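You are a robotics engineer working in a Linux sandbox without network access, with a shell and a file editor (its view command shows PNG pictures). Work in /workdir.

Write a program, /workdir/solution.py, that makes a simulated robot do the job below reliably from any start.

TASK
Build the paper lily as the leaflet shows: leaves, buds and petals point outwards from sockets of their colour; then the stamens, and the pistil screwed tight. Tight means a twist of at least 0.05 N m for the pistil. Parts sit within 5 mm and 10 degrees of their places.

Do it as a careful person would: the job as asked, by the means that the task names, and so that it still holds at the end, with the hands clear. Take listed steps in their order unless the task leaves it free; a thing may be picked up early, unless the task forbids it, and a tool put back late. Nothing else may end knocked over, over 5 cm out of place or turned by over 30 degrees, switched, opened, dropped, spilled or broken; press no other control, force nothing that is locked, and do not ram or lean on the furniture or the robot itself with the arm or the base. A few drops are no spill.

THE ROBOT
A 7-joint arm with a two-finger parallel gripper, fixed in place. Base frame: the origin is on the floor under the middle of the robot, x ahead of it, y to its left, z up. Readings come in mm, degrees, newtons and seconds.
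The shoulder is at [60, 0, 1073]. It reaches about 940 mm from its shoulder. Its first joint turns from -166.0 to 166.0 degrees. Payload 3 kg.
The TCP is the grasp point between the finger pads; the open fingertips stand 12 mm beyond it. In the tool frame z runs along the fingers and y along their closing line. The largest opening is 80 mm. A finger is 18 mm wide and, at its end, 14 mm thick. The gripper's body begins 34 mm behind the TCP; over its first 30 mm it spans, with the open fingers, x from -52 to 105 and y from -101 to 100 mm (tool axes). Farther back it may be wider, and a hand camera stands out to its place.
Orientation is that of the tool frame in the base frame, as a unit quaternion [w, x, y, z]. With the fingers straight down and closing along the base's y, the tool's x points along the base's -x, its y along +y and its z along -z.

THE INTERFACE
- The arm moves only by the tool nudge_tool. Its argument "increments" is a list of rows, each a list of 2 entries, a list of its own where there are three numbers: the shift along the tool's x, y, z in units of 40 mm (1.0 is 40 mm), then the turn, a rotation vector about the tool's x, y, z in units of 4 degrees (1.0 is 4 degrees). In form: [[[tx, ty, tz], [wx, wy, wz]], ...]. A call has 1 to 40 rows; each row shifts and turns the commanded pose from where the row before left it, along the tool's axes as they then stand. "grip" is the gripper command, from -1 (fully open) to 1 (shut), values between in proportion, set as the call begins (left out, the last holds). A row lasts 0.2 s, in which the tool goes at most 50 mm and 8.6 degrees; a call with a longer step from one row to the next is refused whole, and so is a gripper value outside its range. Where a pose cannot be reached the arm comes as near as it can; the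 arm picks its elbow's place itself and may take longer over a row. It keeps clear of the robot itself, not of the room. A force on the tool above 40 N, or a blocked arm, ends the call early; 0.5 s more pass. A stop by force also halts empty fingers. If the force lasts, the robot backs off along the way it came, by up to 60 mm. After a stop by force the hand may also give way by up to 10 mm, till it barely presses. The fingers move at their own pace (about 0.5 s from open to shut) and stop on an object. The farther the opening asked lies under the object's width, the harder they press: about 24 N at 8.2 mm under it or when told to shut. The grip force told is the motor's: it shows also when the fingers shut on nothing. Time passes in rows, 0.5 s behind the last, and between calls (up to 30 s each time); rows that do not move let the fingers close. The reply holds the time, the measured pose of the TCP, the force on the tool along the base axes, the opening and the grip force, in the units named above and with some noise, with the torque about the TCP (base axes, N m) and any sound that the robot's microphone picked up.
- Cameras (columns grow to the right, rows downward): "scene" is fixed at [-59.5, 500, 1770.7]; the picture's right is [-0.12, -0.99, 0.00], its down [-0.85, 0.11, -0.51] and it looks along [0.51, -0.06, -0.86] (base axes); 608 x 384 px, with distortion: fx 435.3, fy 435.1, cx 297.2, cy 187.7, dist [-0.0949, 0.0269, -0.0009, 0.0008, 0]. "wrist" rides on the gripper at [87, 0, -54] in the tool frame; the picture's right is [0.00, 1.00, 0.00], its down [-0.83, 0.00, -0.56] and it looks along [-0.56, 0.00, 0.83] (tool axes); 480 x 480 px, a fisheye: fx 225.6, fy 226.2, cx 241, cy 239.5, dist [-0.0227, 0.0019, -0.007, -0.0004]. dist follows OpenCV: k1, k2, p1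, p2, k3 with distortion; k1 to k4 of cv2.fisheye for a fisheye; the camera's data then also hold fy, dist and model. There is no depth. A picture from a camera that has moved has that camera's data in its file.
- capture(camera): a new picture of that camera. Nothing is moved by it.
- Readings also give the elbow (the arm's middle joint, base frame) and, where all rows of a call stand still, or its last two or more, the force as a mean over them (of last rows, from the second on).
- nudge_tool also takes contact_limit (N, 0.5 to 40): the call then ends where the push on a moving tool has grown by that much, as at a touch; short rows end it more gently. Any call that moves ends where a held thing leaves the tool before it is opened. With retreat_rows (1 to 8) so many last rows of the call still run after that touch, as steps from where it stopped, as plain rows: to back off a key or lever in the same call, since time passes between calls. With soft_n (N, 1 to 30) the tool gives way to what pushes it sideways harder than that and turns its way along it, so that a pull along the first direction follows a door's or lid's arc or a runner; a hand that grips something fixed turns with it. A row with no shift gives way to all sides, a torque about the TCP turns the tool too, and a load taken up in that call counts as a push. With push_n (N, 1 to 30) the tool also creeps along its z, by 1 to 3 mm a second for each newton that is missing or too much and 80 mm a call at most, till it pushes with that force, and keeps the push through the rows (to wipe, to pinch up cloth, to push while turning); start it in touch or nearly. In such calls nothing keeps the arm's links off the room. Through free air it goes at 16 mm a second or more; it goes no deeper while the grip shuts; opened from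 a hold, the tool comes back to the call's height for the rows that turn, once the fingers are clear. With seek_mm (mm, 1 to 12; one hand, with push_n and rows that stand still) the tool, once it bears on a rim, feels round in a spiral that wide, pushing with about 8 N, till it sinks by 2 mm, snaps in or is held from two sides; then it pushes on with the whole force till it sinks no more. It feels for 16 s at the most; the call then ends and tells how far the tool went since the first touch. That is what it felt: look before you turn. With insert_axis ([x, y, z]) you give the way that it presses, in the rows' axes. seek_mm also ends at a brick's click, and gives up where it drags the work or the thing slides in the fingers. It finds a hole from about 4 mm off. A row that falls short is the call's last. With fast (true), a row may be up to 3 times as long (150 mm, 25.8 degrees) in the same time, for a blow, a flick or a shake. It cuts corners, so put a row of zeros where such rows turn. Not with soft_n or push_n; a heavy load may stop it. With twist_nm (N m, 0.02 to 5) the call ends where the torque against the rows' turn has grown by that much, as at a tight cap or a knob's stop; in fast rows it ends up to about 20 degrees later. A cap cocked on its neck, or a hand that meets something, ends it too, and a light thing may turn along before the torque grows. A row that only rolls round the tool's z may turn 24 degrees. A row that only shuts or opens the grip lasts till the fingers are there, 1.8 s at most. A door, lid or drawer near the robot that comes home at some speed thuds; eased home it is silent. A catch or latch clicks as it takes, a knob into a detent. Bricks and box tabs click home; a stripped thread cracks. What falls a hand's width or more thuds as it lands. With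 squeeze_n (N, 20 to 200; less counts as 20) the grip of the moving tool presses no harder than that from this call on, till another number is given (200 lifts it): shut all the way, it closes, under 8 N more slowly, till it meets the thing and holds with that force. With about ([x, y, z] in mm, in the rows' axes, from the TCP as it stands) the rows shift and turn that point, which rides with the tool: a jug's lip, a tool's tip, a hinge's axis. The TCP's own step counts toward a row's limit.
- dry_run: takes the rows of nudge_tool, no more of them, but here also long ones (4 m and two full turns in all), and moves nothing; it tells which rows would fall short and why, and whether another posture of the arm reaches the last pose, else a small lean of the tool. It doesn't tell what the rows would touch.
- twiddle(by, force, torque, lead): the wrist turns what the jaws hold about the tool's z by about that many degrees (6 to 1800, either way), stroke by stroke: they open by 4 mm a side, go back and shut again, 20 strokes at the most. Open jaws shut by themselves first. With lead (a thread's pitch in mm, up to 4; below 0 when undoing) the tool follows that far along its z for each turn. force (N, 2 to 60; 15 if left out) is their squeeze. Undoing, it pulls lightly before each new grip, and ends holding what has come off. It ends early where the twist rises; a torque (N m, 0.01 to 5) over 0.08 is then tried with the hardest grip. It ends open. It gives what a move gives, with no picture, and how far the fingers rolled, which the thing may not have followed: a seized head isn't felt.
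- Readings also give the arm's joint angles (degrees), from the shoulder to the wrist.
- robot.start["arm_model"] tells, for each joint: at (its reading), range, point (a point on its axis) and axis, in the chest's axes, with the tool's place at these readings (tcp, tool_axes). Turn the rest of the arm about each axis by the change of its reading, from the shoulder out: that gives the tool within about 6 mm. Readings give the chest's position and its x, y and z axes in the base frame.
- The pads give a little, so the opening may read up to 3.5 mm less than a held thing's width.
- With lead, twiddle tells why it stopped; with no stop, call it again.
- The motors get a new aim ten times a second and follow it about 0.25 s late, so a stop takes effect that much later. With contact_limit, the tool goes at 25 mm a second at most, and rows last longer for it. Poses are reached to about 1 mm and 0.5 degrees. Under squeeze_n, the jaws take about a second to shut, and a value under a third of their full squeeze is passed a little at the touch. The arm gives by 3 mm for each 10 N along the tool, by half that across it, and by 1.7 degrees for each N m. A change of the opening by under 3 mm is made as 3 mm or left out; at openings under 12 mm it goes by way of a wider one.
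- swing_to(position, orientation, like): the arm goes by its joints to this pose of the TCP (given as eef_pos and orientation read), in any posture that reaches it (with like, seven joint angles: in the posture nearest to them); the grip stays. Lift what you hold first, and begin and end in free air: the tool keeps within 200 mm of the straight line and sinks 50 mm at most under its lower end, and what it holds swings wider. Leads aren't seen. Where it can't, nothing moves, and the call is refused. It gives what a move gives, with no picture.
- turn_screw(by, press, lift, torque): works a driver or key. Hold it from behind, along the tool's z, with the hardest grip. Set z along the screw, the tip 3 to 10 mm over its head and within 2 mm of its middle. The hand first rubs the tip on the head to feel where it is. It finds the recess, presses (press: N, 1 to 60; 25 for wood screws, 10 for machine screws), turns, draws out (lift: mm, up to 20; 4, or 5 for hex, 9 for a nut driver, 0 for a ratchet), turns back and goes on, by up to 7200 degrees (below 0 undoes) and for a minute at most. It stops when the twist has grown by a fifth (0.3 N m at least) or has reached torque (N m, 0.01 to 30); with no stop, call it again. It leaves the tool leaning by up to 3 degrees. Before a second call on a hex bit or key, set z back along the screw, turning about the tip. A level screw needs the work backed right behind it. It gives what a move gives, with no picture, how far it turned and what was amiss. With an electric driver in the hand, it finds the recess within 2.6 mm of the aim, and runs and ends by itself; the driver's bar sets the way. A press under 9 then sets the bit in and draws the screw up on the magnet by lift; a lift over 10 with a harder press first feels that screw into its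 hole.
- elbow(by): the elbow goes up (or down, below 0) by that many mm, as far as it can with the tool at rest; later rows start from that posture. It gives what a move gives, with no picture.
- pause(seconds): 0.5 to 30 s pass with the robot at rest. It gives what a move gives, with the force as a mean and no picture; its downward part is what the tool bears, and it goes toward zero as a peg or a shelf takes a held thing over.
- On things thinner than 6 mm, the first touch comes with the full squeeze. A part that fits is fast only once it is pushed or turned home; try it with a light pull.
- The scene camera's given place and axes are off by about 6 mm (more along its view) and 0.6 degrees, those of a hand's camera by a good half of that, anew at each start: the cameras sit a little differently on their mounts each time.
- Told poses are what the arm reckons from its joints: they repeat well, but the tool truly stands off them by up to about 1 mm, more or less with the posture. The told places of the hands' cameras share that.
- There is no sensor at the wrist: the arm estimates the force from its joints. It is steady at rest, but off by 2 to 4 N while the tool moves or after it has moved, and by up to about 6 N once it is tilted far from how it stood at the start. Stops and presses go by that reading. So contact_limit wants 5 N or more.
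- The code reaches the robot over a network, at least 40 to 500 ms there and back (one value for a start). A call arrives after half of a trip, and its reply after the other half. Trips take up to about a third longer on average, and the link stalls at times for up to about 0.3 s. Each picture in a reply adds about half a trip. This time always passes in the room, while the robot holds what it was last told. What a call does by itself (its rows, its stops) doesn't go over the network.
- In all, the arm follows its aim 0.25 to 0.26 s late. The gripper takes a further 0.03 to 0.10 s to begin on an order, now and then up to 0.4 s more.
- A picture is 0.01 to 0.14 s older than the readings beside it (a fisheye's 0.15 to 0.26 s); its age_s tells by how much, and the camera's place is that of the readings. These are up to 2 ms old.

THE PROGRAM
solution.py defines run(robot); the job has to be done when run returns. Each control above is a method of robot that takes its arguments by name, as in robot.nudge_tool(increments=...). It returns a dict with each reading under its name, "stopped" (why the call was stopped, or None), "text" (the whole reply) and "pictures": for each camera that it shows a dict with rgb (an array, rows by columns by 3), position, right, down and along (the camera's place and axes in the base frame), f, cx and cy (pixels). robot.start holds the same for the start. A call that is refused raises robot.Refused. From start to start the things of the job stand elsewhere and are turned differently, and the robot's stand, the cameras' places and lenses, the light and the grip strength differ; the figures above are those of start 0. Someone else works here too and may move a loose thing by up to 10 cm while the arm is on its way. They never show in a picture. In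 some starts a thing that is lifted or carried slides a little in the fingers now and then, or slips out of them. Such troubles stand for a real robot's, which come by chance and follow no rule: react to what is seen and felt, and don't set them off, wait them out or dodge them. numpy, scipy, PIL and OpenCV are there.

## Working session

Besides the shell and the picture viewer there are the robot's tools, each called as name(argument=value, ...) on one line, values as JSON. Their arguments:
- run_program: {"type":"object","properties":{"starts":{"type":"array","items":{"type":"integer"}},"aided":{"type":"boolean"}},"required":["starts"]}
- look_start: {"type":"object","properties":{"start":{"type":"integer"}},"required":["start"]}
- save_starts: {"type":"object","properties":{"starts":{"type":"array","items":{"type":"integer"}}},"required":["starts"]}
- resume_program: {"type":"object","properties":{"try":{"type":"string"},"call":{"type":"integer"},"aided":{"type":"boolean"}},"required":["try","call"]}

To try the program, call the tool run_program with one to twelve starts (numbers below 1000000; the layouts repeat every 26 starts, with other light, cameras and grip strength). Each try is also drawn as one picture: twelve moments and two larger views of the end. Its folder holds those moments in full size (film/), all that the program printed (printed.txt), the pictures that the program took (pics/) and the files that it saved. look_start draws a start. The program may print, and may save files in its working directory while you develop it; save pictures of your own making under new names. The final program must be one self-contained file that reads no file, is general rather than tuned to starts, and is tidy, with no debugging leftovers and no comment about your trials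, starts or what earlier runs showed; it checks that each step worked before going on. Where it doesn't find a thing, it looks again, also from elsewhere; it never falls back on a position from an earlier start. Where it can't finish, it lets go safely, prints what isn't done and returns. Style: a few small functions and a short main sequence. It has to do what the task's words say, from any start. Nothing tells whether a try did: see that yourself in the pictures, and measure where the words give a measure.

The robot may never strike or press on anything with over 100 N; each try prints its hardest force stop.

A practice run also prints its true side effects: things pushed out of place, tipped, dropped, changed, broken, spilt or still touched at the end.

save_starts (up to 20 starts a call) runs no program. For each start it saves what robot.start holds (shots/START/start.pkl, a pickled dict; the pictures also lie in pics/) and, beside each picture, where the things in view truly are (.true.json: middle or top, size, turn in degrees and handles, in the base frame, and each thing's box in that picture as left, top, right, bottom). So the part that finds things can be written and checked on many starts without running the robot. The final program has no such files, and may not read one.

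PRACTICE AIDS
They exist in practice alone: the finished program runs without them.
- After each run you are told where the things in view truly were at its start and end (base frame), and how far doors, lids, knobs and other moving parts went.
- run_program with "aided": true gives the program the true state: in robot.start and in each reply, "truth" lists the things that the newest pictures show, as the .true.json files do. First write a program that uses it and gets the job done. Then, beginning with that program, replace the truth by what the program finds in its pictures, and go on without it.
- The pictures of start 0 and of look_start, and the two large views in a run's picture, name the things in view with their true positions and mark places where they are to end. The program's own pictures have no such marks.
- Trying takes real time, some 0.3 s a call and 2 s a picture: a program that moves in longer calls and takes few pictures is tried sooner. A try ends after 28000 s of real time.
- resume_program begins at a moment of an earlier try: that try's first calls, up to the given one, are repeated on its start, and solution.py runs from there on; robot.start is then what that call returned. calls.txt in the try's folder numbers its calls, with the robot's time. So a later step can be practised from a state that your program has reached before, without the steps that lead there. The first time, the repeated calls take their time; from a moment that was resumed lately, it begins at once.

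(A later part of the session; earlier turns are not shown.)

View /workdir/runs/070_start164/film.png

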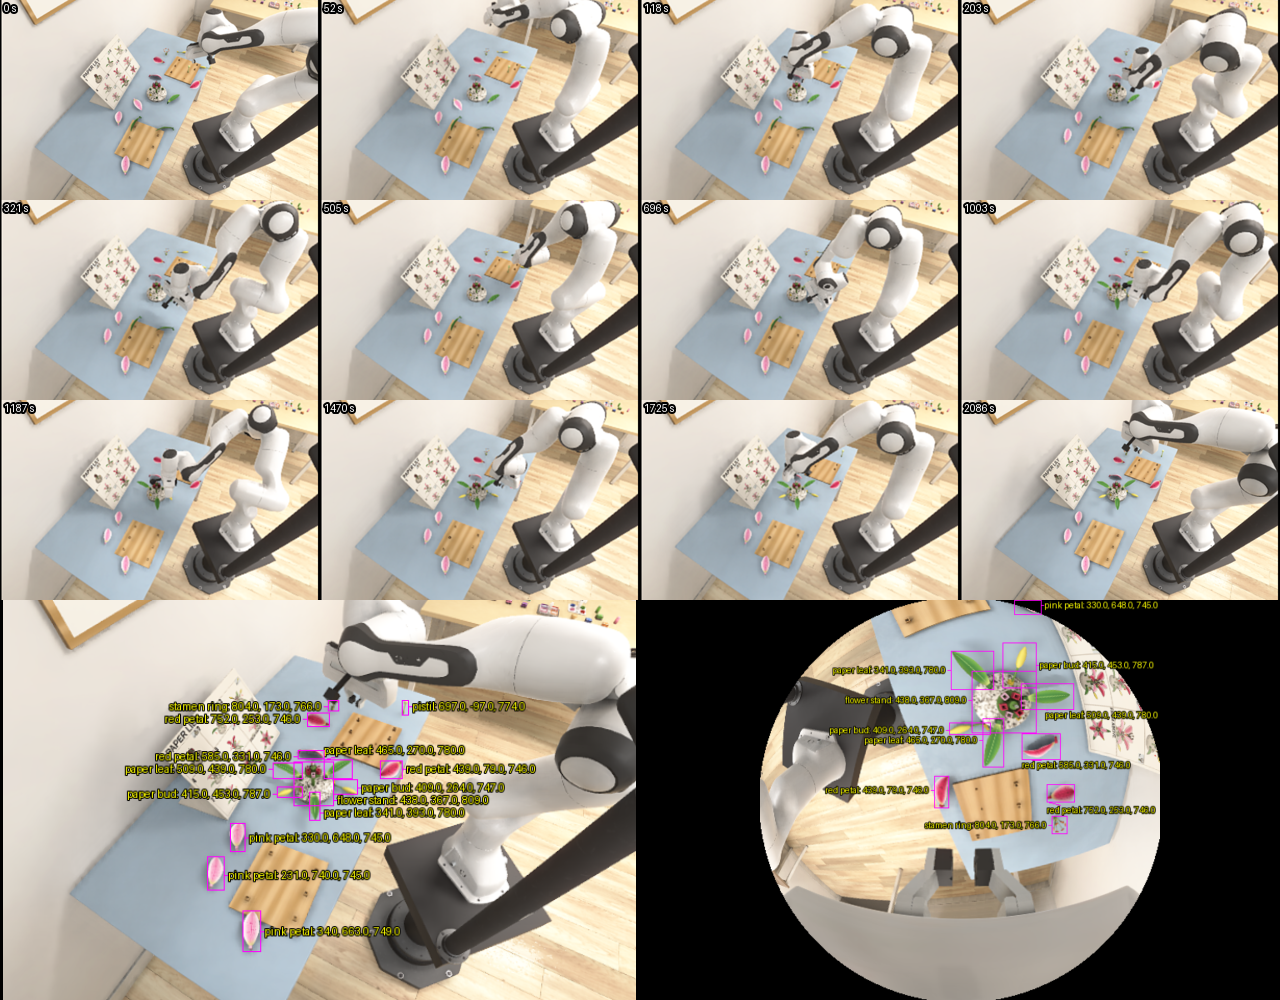

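View /workdir/runs/070_start162/film.png

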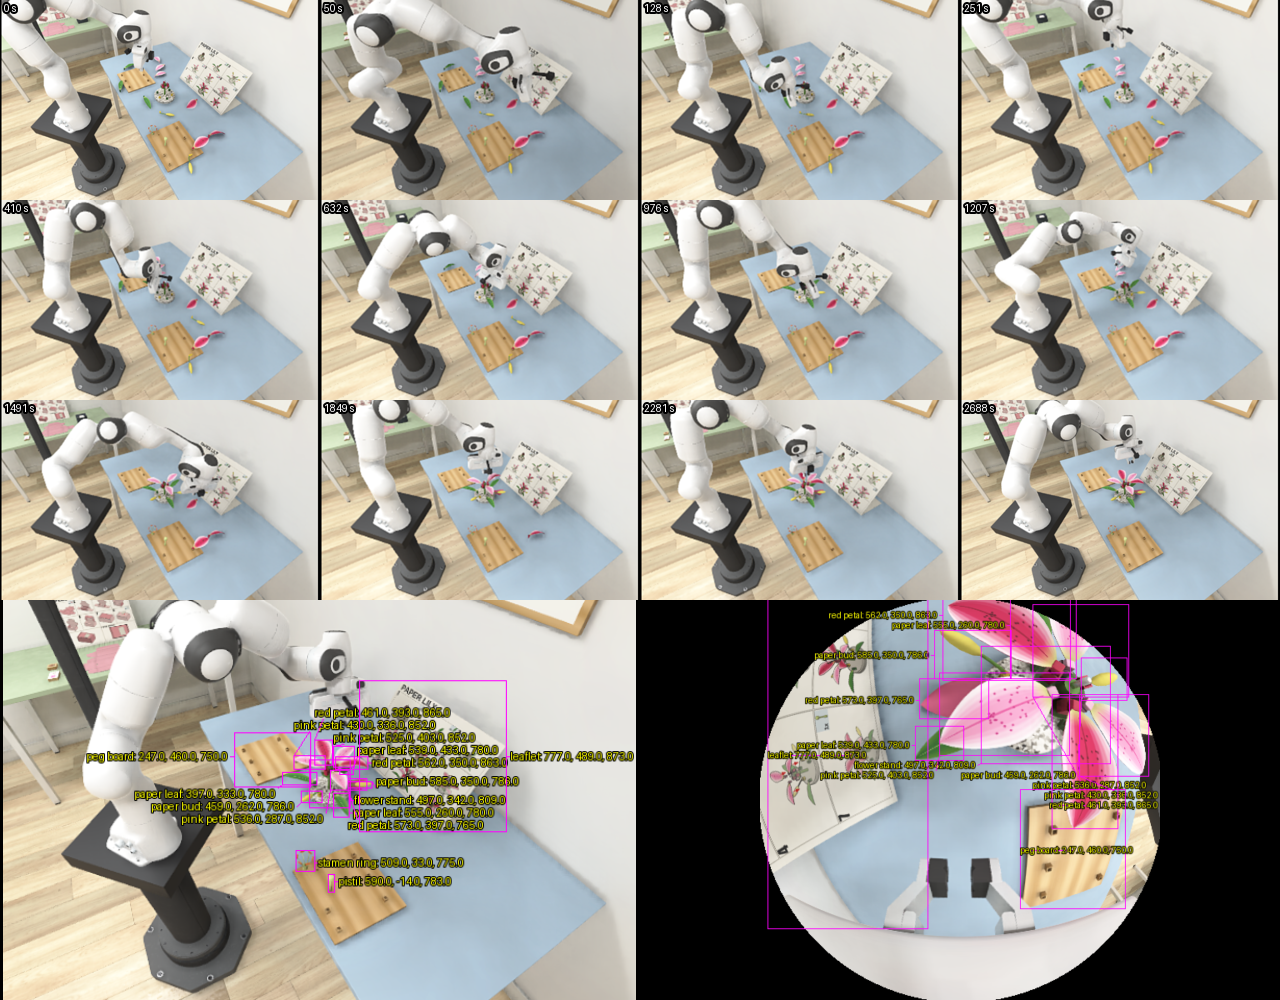

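```bash
cd /workdir && wc -l src/p*.py && cat src/p1*.py | head -400
```

```text
    95 src/p0_head.py
   209 src/p1_shapes.py
   416 src/p2_vision.py
   156 src/p3_arm.py
   265 src/p4_plan.py
   171 src/p5_scene.py
   600 src/p6_moves.py
   167 src/p7_job.py
  2079 total


# ---------------------------------------------------------------- shapes

def box(low, high):
    return np.array(list(product(*zip(low, high))), float)


def pillar(width, bottom, top):
    return box((-width / 2, -width / 2, bottom), (width / 2, width / 2, top))


def prism(outline, left, right):
    """A body with the given outline in x and z."""
    return np.array([(x, y, z) for x, z in outline for y in (left, right)], float)


def spindle(start, end, radii, stations=(0, 1), sides=12):
    """A round body with the given radii at fractions of its length."""
    along = np.subtract(end, start)
    across = unit(np.cross(along, (0.1, 1, 0.01)))
    ring = np.array([turn(unit(along), 360 * side / sides)[:3, :3] @ across for side in range(sides)])
    return np.vstack([start + station * along + size * ring for station, size in np.broadcast(stations, radii)])


def drum(size, bottom, top, sides=16):
    return spindle(bottom * Z, top * Z, size, sides=sides)


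def blade(root, length, slope, belly, widths, lifts):
    """The facets of a bent sheet that grows along x, with its rims lifted."""
    stations = [0, 6, 14, 25, 37, 50, 62, 74, 84, 93, 100]
    angles = np.radians(np.polyval(slope, (np.arange(101) + 0.5) / 100))
    ahead = np.outer(np.cos(angles), X) + np.outer(np.sin(angles), Z)
    spine = root + (np.cumsum(ahead, 0) - ahead)[stations] * length / 100
    sideways = np.outer([*widths, 0.3], Y)
    upwards = np.cross(ahead[stations], Y) * np.c_[[*lifts, 0]]
    section = ((-1, 1), (-0.5, belly), (0, 0), (0.5, belly), (1, 1))
    grid = np.stack([spine + side * sideways + lift * upwards for side, lift in section], 1)
    return [grid[i:i + 2, j:j + 2].reshape(4, 3) for i in range(10) for j in range(4)]


class Shape:
    """A thing as groups of convex pieces with their colour, listed from the bottom up."""

    def __init__(self, name, *groups, grain=1.5):
        self.name, self.layers, self.grain = name, groups, grain
        self.colours = np.array([colour for colour, pieces in groups for _ in pieces])
        self.groups = np.array([index + 1 for index, (_, pieces) in enumerate(groups) for _ in pieces])
        self.pieces = [piece for _, pieces in groups for piece in pieces]
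        self.corners = np.vstack(self.pieces)

    @cached_property
    def facets(self):
        """Triangles, their normals scaled by the area that they can show, and their colours."""
        triangles, shares, colours = [], [], []
        for piece, colour in zip(self.pieces, self.colours):
            faces = [[0, 1, 2], [1, 2, 3]] if len(piece) == 4 else ConvexHull(piece).simplices
            triangles += list(piece[faces])
            shares += [0.5 if len(piece) == 4 else 0.25] * len(faces)
            colours += [colour] * len(faces)
        a, b, c = np.swapaxes(triangles, 0, 1)
        return np.array(triangles), np.cross(b - a, c - a) * np.c_[shares], np.array(colours)

    @cached_property
    def probes(self):
        """A few points spread evenly over the surface, their normals (scaled to a total of 1) and their colours."""
        triangles, normals, colours = self.facets
        areas = np.linalg.norm(normals, axis=1)
        picks = np.searchsorted(np.cumsum(areas), np.linspace(0.002, 0.998, 200) * areas.sum())
        points = np.einsum("nk,nkd->nd", np.random.default_rng(0).dirichlet([1, 1, 1], 200), triangles[picks])
        return points, normals[picks] / areas[picks, None] / 200, colours[picks]

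    @cached_property
    def skin(self):
        """Points all over the surface, for checking clearances."""
        points = []
        for a, b, c in self.facets[0]:
            steps = int(np.linalg.norm([b - a, c - a, c - b], axis=1).max() / self.grain) + 1
            i, j = np.triu_indices(steps + 1)
            points.append(a + np.outer(i / steps, b - a) + np.outer(1 - j / steps, c - a))
        points = np.vstack(points)
        return points[np.unique(np.round(points / self.grain), axis=0, return_index=True)[1]]

    @cached_property
    def middle(self):
        return self.probes[0].mean(0)


# Parts have their origin in the collar above the peg, x towards their tip and z up along the peg.
PEG = [pillar(5.9, -13.9, -3.1), pillar(8.6, -3.1, 3.1)]
LEAF = Shape("leaf", ("green", PEG + blade(
    (4.5, 0, 0.6), 106.9, (-46.7, 26.4, 11.6), 0.4, (4.3, 7.6, 10.4, 13.3, 15.0, 15.4, 14.0, 11.3, 7.9, 3.7),
    (3.0, 4.8, 6.7, 7.3, 8.7, 9.6, 9.3, 5.8, 4.4, 2.6))))
PINK = Shape("pink petal", ("pink", PEG + blade(
    (2.3, 0, 0.7), 97.0, (-10.2, -28.6, 29.8), 0.3, (2.4, 8.3, 13.1, 17.7, 21.6, 22.9, 20.8, 17.1, 12.4, 6.5),
    (0.7, 1.5, 2.5, 3.1, 3.2, 5.2, 5.0, 3.3, 2.5, 1.3))))
RED = Shape("red petal", ("red", PEG + blade(
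    (3.0, 0, 0.8), 96.3, (-60.6, 4.0, 34.5), 0.2, (4.0, 8.9, 14.1, 19.4, 24.3, 27.1, 25.1, 20.4, 15.1, 7.7),
    (1.1, 2.2, 3.8, 5.1, 5.6, 7.5, 8.3, 5.8, 4.0, 2.3))))
BUD = Shape(
    "bud", ("lime", [spindle((0.4, 0, 2), (8.2, 0, 9.5), 2.2), spindle((8.2, 0, 9.5), (31.2, 0, 16.5), 2.2)]),
    ("yellow", PEG + [spindle((31.2, 0, 16.5), (82.8, 0, 33), (1.2, 3.5, 6.5, 7.7, 8.9, 8.5, 7.9, 5.8, 4.0, 0.8),
                              (0, 0.06, 0.15, 0.28, 0.42, 0.56, 0.7, 0.82, 0.92, 1))]))
STAMENS = Shape("stamen ring", ("lime", [drum(7, 0, 12.7)]), ("orange", [
    apply(turn(Z, angle), spindle((21, -5.9, 49.7), (21, 5.9, 49.7), 2.1, sides=6)) for angle in range(0, 360, 60)]))
PISTIL = Shape("pistil", ("lime", [
    spindle(0 * Z, 18.9 * Z, (5.1, 5.1, 3), (0, 0.73, 1)), drum(3, 18.9, 50.2),
    spindle(50.2 * Z, 68.1 * Z, (3, 7.9, 7.9, 5.5), (0, 0.28, 0.88, 1))]))

# Where the parts end, in the frame of the stand, in the leaflet's order.
SEATS = {shape: [turn(Z, angle) @ shift(offset, 0, height) for angle in angles] for shape, offset, height, angles in (
    (LEAF, 48, 36.6, (90, 210, 330)), (BUD, 48, 36.6, (30, 150)), (PINK, 21, 109.6, (90, 210, 330)),
    (RED, 18, 116.1, (30, 150, 270)), (STAMENS, 0, 113, (0,)), (PISTIL, 0, 128, (0,)))}

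# The pitch with which a part lies on the table, the right way up.
RESTING = {LEAF: 17, PINK: 20, RED: 24}
# The attitudes in which the other parts stay put.
STEADY = {BUD: [turn(X, 80), turn(X, -80), turn(Y, 27)], STAMENS: [np.eye(4)], PISTIL: [np.eye(4)]}
# How far above its seat a part meets the stud; pegs meet their socket's rim 11 mm above it.
LEADS = {STAMENS: 25, PISTIL: 10}


def sockets(shape, depth):
    return [apply(seat, pillar(11.3, -3.1 - depth, -3.1)) for seat in SEATS[shape]]


def holes(*shapes):
    return [apply(seat, pillar(6.8, -3.2, -3.1)) for shape in shapes for seat in SEATS[shape]]


STAND = Shape(
    "stand", ("stone", [drum(68, 0, 22, 48)]), ("green", sockets(LEAF, 11.5)), ("yellow", sockets(BUD, 11.5)),
    ("dark", holes(LEAF, BUD)), ("green", [drum(5.6, 22, 88), drum(28, 88, 94, 32), drum(7.5, 94, 113)]),
    ("pink", sockets(PINK, 12.5)), ("dark", holes(PINK)), ("crimson", sockets(RED, 19)), ("dark", holes(RED)),
    ("stone", [drum(2.7, 113, 138)]))
BOARD = Shape("board", ("wood", [box((-115, -105, 9.9), (115, 105, 10))]))  # its sides are too dark to fit
BOARD.skin = np.mgrid[-115.5:115.5:59j, -105.5:105.5:54j, 10:11].reshape(3, -1).T
HOLDER = Shape("holder", ("wood", [pillar(11.3, -14.1, -3.1)]), ("dark", [pillar(6.8, -3.2, -3.1)]))
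LEAFLET = Shape("leaflet", ("stone", [prism([(-96, 0), (96, 0), (0, 268)], -210, 210)]))
EASEL = Shape("easel", ("stone", [LEAFLET.corners * (1.08, 1.04, 1.02)]), grain=7)  # the room kept round the leaflet


# How far a pose may be off, in mm and degrees, for a part that lies about and for one that was put into a socket.
LYING, SOCKETED = (3, 8), (0.8, 0.8, 0.3, 2, 2, 2)
FLAT = (4, 4, 0.1, 0.01, 0.01, 2)  # and for a thing that stands flat


@dataclass(eq=False)
class Thing:
    shape: Shape
    pose: np.ndarray
    doubt: tuple = LYING
    barred: list = field(default_factory=list)  # the grips that have failed on it

    @property
    def middle(self):
        return apply(self.pose, self.shape.middle)

    @property
    def skin(self):
        return apply(self.pose, self.shape.skin)

    @property
    def plugged(self):
        """Whether it stands with its peg in a socket."""
        return self.shape not in LEADS and tilt(self.pose) < 10

    @property
    def grips(self):
        return [grip for grip in grips(self.shape) if grip not in self.barred]


def both_fingers(opening, *pieces):
    return [(piece + opening / 2 * Y) * (1, side, 1) for piece in pieces for side in (1, -1)]


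PAD = np.array([(-9.3, -5.2), (9.3, -5.2), (9.3, 8.26), (5.4, 12.16), (-5.4, 12.16), (-9.3, 8.26)])


def pads(opening):
    """The black pads as the camera sees them, in the tool frame."""
    pad = np.vstack([prism(PAD, 0.84, 9), prism(PAD * 0.946 + (0, 0.19), 0, 0)])
    return Shape("pads", ("dark", both_fingers(opening, pad)))


def knuckles(opening):
    links = [((8, -5.2), (14.5, -5.2), (14, -18), (26, -18)), ((14, -18), (27, -18), (11, -24), (11, -35), (27, -35))]
    return both_fingers(opening, *(np.array([(x, y, z) for x in (-10, 10) for y, z in link]) for link in links))


def screen(opening):
    """The parts of the hand that block the camera's view."""
    body = [prism([(21, -35.7), (28, -100)], y, y + 20) for y in range(-100, 100, 20)]
    return both_fingers(opening, prism(PAD, 0, 14)) + knuckles(opening) + body


def fingers(opening):
    return both_fingers(opening, box((-9, 0, -6), (9, 14, 12.2))) + knuckles(opening)


SHUT_FINGERS = Shape("fingers", ("dark", fingers(0)), grain=2.5)
LENS = (87, 0, -54)
# The rest of the hand: body, connector, camera, the camera's bracket, the flange's plug and buttons, and wrist.
PALM = [np.vstack([box((-x, -y, z), (x, y, -60)) for x, y, z in (
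            (21, 60, -34.7), (13, 92, -34.7), (15, 98, -39.5), (20, 102, -48), (28, 102, -100))]),
        box((-52, -17, -82), (-25, 17, -45)), prism([(100, -53), (116, -72), (93, -87), (77, -68)], -15, 15),
        prism([(25, -92), (80, -67), (88, -82), (25, -110)], -6, 6),
        box((-32, -103, -148), (32, 103, -100)), drum(52, -270, -100, 8)]
```

```bash
cd /workdir && ls && ls src && grep -n "^def \|^class \|    def " solution.py
```

```text
__pycache__
data
dev
lg
mk
pics
py
runs
shots
sm
solution.py
src
start0
tmp
tr
p0_head.py
p1_shapes.py
p2_vision.py
p3_arm.py
p4_plan.py
p5_scene.py
p6_moves.py
p7_job.py
21:class Trouble(Exception):
27:def unit(vector):
31:def shift(*offset):
37:def turn(axis, angle):
43:def apply(pose, points):
47:def inverse(pose):
51:def placed(pose, position):
56:def twisted(pose, twist):
61:def pivoted(pivot, axis, angle):
66:def difference(pose, other):
72:def apart(pose, other):
77:def tilt(pose):
81:def azimuth(vector):
85:def heading(angle):
89:def radius(position):
93:def downward(camera_side, lean=0.0):
100:def box(low, high):
104:def pillar(width, bottom, top):
108:def prism(outline, left, right):
113:def spindle(start, end, radii, stations=(0, 1), sides=12):
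121:def drum(size, bottom, top, sides=16):
125:def blade(root, length, slope, belly, widths, lifts):
138:class Shape:
141:    def __init__(self, name, *groups, grain=1.5):
149:    def facets(self):
161:    def probes(self):
170:    def skin(self):
181:    def middle(self):
219:def sockets(shape, depth):
223:def holes(*shapes):
245:class Thing:
252:    def middle(self):
256:    def skin(self):
260:    def plugged(self):
265:    def grips(self):
269:def both_fingers(opening, *pieces):
276:def pads(opening):
282:def knuckles(opening):
287:def screen(opening):
293:def fingers(opening):
325:def palette(colour):
334:def lookup(layer, pixels):
339:class Camera:
343:    def __init__(self, picture, tool):
354:    def balanced(self, rgb):
361:    def pixels(self, points):
368:    def outline(self, shape, pose):
393:class View:
396:    def __init__(self, camera, rgb, tool, opening):
406:    def visible(self):
412:    def glare(self):
416:    def pose(self, mount=None):
419:    def pixels(self, points):
422:    def blot(self, mask, pieces, pose):
429:    def behind(self, *things):
439:    def shows(self, points, pixels):
443:    def layer(self, colour):
448:    def edges(self, shape, pose, reach):
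477:def align(scene, doubt, reaches):
488:        def misses(values):
505:def refine(shape, pose, views, doubt=(6, 10), reaches=(6, 4, 3, 2, 1.5), held=False):
512:    def moved(twist):
515:    def scene(twist):
521:def track(shape, pose, views, doubt, held=False):
528:def calibrate(camera, views, stand=None):
532:    def scene(unknowns):
544:def agreement(shape, poses, views):
566:def absurdity(shape, pose):
571:def search(shape, spot, views):
605:def plan_view(views, height, *colours):
618:def cell_of(points):
623:def footprint(points, margin):
632:def peak(values):
636:def scan(shape, contrast, yaws):
648:def nearest(views, spot, count=4):
650:    def remoteness(view):
656:def find_table(views):
665:def find_furniture(views, top):
677:def find_stand(flower, views, area):
686:def find_holders(views, board):
696:def find_parts(shape, count, views, area, heights, known):
725:class Joints:
728:    def __init__(self, start):
738:    def forward(self, angles):
751:    def solve(self, goal, near=None, margin=2):
777:def stretch(tool):
783:class Arm:
787:    def __init__(self, robot):
796:    def pose(self):
802:    def angles(self):
806:    def opening(self):
809:    def call(self, control, **arguments):
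820:    def glide(self, *goals, step=45.0, rest=0, **options):
846:    def go(self, *goals, **options):
851:    def settle(self, goal, **options):
860:    def swing(self, goal, angles):
867:    def open(self, width):
870:    def shut(self, force):
873:    def look(self):
882:class Grip:
890:    def opening(self):
894:def collar_grips(shape):
920:def peg_grips():
928:def round_grips(shape):
937:def foot_grips(width):
945:def grips(shape):
969:def hand(opening):
975:def slack(tool, opening, cloud, enough=15.0):
990:def grounded(shape, pose):
995:def thinned(cloud, grain):
999:def gap_in_plan(points, cloud):
1003:def lies_over(upper, lower):
1009:def depth_in(shape, points):
1015:def forearm_clear(joints, angles, cloud, mast=160):
1024:def remembered(method):
1026:    def ask(site, grip):
1033:class Site:
1036:    def __init__(self, shape, pose, cloud, joints, socket=None, cost=0, fall=None):
1049:    def covered(self):
1054:    def strain(self, grip):
1058:    def effort(self, grip):
1071:    def take(self, grip):
1082:    def gap(self, grip):
1087:        def fits(height, back=0):
1097:    def put(self, grip):
1111:class Move:
1117:def best_move(source, targets, choice, limit=np.inf):
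1132:def first_move(source, seats, stops, choice):
1146:class Scene:
1147:    def __init__(self, joints):
1153:    def boards(self):
1157:    def top(self):
1161:    def bare(self):
1165:    def off_flower(self, points):
1168:    def haul(self, part, pose):
1173:    def things(self, *without):
1177:    def cloud(self, *without):
1180:    def missing(self, shape):
1183:    def spare(self, shape):
1186:    def flower(self):
1192:    def move_stand(self, pose):
1197:    def move_board(self, board, pose):
1203:    def follow(self, views, spot):
1218:    def review(self, views):
1226:    def places(self, shape):
1232:    def finished(self, shapes):
1237:    def sits(self, part):
1243:    def mount(self, part):
1249:    def source(self, part):
1254:    def seats(self, part, shape=None):
1259:    def holders(self, part):
1268:    def spots(self, cloud):
1279:    def rests(self, part):
1284:        def sites(attitude, cost):
1290:        def toppling(ends, axis):
1301:    def stops(self, part):
1317:def raised(tool, height):
1328:def crossing(arm, goal, height):
1342:def swing_high(arm, goal, angles, halvings=3):
1354:def swing_over(arm, goal):
1369:def travel(arm, scene, goal):
1374:    def clear(tool, angles):
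1393:def within_reach(arm, tool, cloud):
1401:def look_from(arm, scene, tools):
1414:def look_at(arm, scene, spot, side, offset):
1419:    def standpoint(lowest, attitudes):
1430:def look_around(arm, scene, spot):
1439:def look_down(arm, scene, stations, height):
1449:def sweep(arm, scene):
1458:def gather(scene, views, area):
1475:def survey(arm, scene):
1490:def locate_stand(arm, scene):
1507:def settled(scene, part, pose, views):
1521:def find_again(scene, part, views):
1532:def inspect(arm, scene, part):
1549:def seek(arm, scene, part):
1555:def find_swung(shape, pose, view):
1562:def fit_held(arm, view, fit):
1571:def see_held(arm):
1583:def pick(arm, scene, part, grip, views):
1604:def pinch(arm, part, grip):
1617:def take_hold(arm, scene, part, grip, before):
1638:def board_stayed(scene, part, before, after):
1646:def held_grip(arm):
1650:def give_up(arm, scene, pose):
1658:def let_go(arm, scene, pose):
1665:def check_holder(arm, scene, site):
1676:def locate_seat(arm, scene, site, view, height):
1692:def hover(arm, scene, site, height):
1701:def likely_spots(scene, site, grasp):
1709:def insert(arm, scene, site):
1719:    def inside(offset):
1746:def lay(arm, scene, site):
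1756:def put(arm, scene, sites):
1758:    def cost(site):
1761:    def rests():
1774:def way_aside(scene, part):
1782:class Shove:
1790:def awkwardness(scene, part, pose):
1803:def shoves(scene, part):
1808:    def hindrance(motion):
1826:def first_touch(pusher, skin, way):
1834:def stroke(arm, scene, part, shove, pusher, opening):
1841:    def free(tool, motion, rises=(0,)):
1861:def push(arm, scene, part, shove, path):
1872:def rake(arm, scene, part, shove, pistil):
1883:def coax(arm, scene, part):
1902:def carry(arm, scene, part, views, move, seats=()):
1917:def clear(arm, scene, taken_up):
1919:    def in_the_way(part):
1934:def clear_flower(arm, scene):
1940:def handicap(scene, pose):
1954:def handier(scene, home):
1962:def shift_stand(arm, scene, home):
1990:def advance(arm, scene, shape):
2007:def build(arm, scene):
2019:def tighten(arm, scene, pistil):
2042:def free_hand(arm, scene):
2051:def persist(step, arm, scene, *arguments):
2065:def run(robot):
```

```bash
cd /workdir && sed -n 720,880p solution.py
```

```text
    return parts


# ---------------------------------------------------------------- the arm

class Joints:
    """The arm's kinematics, to tell beforehand what it can reach and how it gets there."""

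    def __init__(self, start):
        model, chest = start["arm_model"], np.array(start["chest position"])
        self.zero = np.array(model["at"])
        self.low, self.high = np.array(model["range"], float).T
        self.low[3] = 28  # the elbow never locks straight
        self.points = model["point"] + chest
        self.axes = np.array([unit(axis) for axis in model["axis"]])
        self.tool = shift(model["tcp"] + chest)
        self.tool[:3, :3] = np.transpose(model["tool_axes"])

    def forward(self, angles):
        """Tool poses, joint positions and joint axes for rows of joint angles."""
        poses = np.tile(np.eye(4), (len(angles), 1, 1))
        points, axes = [], []
        for point, axis, angle in zip(self.points, self.axes, np.radians(angles - self.zero).T):
            points.append(poses[:, :3, :3] @ point + poses[:, :3, 3])
            axes.append(poses[:, :3, :3] @ axis)
            cross, angle = np.cross(np.eye(3), axis), angle[:, None, None]
            spin = np.eye(3) + np.sin(angle) * cross + (1 - np.cos(angle)) * cross @ cross
            poses[:, :3, :3] = poses[:, :3, :3] @ spin
            poses[:, :3, 3] = points[-1] - poses[:, :3, :3] @ point
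        return poses @ self.tool, np.stack(points, 1), np.stack(axes, 1)

    def solve(self, goal, near=None, margin=2):
        """Joint angles for a tool pose, close to the given ones if any and a margin off their limits, or None."""
        if stretch(goal) > 720:
            return None
        side = azimuth(goal[:3, 3] - SHOULDER)
        seeds = [[side, 25, 0, 100, wrist, 60, roll] for wrist in (-50, 0, 50) for roll in (-170, -45, 80)]
        angles = np.array(seeds if near is None else [near], float)
        free = np.ones(angles.shape)
        for step in range(45):
            poses, points, axes = self.forward(angles)
            spin = Rotation.from_matrix(goal[:3, :3] @ poses[:, :3, :3].transpose(0, 2, 1))
            error = np.hstack([(goal[:3, 3] - poses[:, :3, 3]) / 300, spin.as_rotvec()])[..., None]
            good = np.linalg.norm(error, axis=(1, 2)) < 0.003
            if good.any() and (step >= 20 or near is not None):
                angles = angles[good]
                return angles[np.argmin(abs(angles[:, 2]) + 0.3 * abs(angles[:, 4]) + 0.1 * abs(angles[:, 6] + 45))]
            slopes = np.concatenate([np.cross(axes, poses[:, None, :3, 3] - points) / 300, axes], 2) * free[..., None]
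            back = slopes @ np.linalg.inv(slopes.transpose(0, 2, 1) @ slopes + 1e-3 * np.eye(6))
            relax = -np.radians(angles * np.eye(7)[2])[..., None] * (0.2 if step < 15 and near is None else 0)
            change = np.degrees(back @ (error - slopes.transpose(0, 2, 1) @ relax) + relax)[..., 0]
            wanted = angles + change / np.maximum(1, abs(change).max(1, keepdims=True) / 25)
            angles = np.clip(wanted, self.low + margin, self.high - margin)
            free = np.where(angles == wanted, 1, 0.2)
        return None


def stretch(tool):
    """The least distance from the shoulder to the wrist for a tool pose; the arm spans 719 mm."""
    shoulder = apply(inverse(tool), SHOULDER) + 210 * Z
    return np.hypot(np.hypot(*shoulder[:2]) - 88, shoulder[2])


class Arm:
    """The robot's controls in terms of poses."""
    STILL = [[0, 0, 0], [0, 0, 0]]

    def __init__(self, robot):
        self.robot, self.reading = robot, robot.start
        self.joints = Joints(robot.start)
        self.camera = Camera(robot.start["pictures"]["wrist"], self.pose)
        self.aim = self.pose
        self.held = None  # a part, with its pose in the tool frame
        self.grasp = None  # that pose as it was measured after the part last moved in the fingers

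    @property
    def pose(self):
        pose = shift(self.reading["eef_pos"])
        pose[:3, :3] = Rotation.from_quat(np.roll(self.reading["orientation"], -1)).as_matrix()
        return pose

    @property
    def angles(self):
        return np.array(self.reading["joint angles"])

    @property
    def opening(self):
        return self.reading["opening"]

    def call(self, control, **arguments):
        try:
            self.reading = getattr(self.robot, control)(**arguments)
        except self.robot.Refused as refusal:
            raise Trouble(str(refusal)) from None
        if self.reading["stopped"]:
            self.aim = self.pose
        if self.held and self.opening < 3:
            raise Trouble(f"the {self.held.shape.name} slipped out of the fingers")
        return self.reading["stopped"]

    def glide(self, *goals, step=45.0, rest=0, **options):
        """Moves the tool along straight lines. Returns why it stopped short, or None."""
        rows = []
        for start, goal in zip((self.aim, *goals), goals):
            twist, (distance, angle) = difference(start, goal), apart(start, goal)
            count = int(max(distance / step, angle / min(8, step))) + 1
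            for row in range(count):
                axes = twisted(start, twist * row / count)[:3, :3]
                rows.append([(twist[:3] @ axes / count / 40).tolist(), (twist[3:] @ axes / count / 4).tolist()])
        rows += [self.STILL] * rest
        for first in range(0, len(rows), 40):
            self.aim = goal
            if stopped := self.call("nudge_tool", increments=rows[first:first + 40], **options):
                if "row's line" in stopped:
                    self.aim = twisted(start, twist * (difference(start, self.pose)[:3] @ twist[:3]) / distance ** 2)
                return stopped
            if "out of reach" in self.reading["text"]:
                self.aim = self.pose
                break
        if (apart(self.pose, goal) > (3, 2)).any():  # the arm may still be on its way
            self.call("nudge_tool", increments=[self.STILL] * 4)
        if (apart(self.pose, goal) > (6, 4)).any():
            self.aim = self.pose
            return "the arm fell short"
        return None

    def go(self, *goals, **options):
        """A glide through free air, which has to arrive."""
        if stopped := self.glide(*goals, **options):
            raise Trouble(stopped)

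    def settle(self, goal, **options):
        """Moves to a pose and takes out most of what the arm falls short by."""
        self.go(goal, step=10, rest=2, **options)
        for _ in range(2):
            error = difference(self.pose, goal)
            if apart(self.pose, goal).max() > 0.55:
                self.aim = twisted(goal, -0.75 * error)
                self.go(goal, rest=2, **options)

    def swing(self, goal, angles):
        orientation = np.roll(Rotation.from_matrix(goal[:3, :3]).as_quat(), 1)
        if stopped := self.call("swing_to", position=goal[:3, 3].tolist(), orientation=orientation.tolist(),
                                like=angles.tolist()):
            raise Trouble(stopped)
        self.aim = goal

    def open(self, width):
        self.call("nudge_tool", increments=[self.STILL] * 2, grip=1 - min(width, 80) / 40)

    def shut(self, force):
        self.call("nudge_tool", increments=[self.STILL] * 2, grip=1, squeeze_n=force)

    def look(self):
        self.call("nudge_tool", increments=[self.STILL])
        picture = self.robot.capture(camera="wrist")["pictures"]["wrist"]
        return View(self.camera, picture["rgb"], self.pose, self.opening)


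# ---------------------------------------------------------------- grips
```

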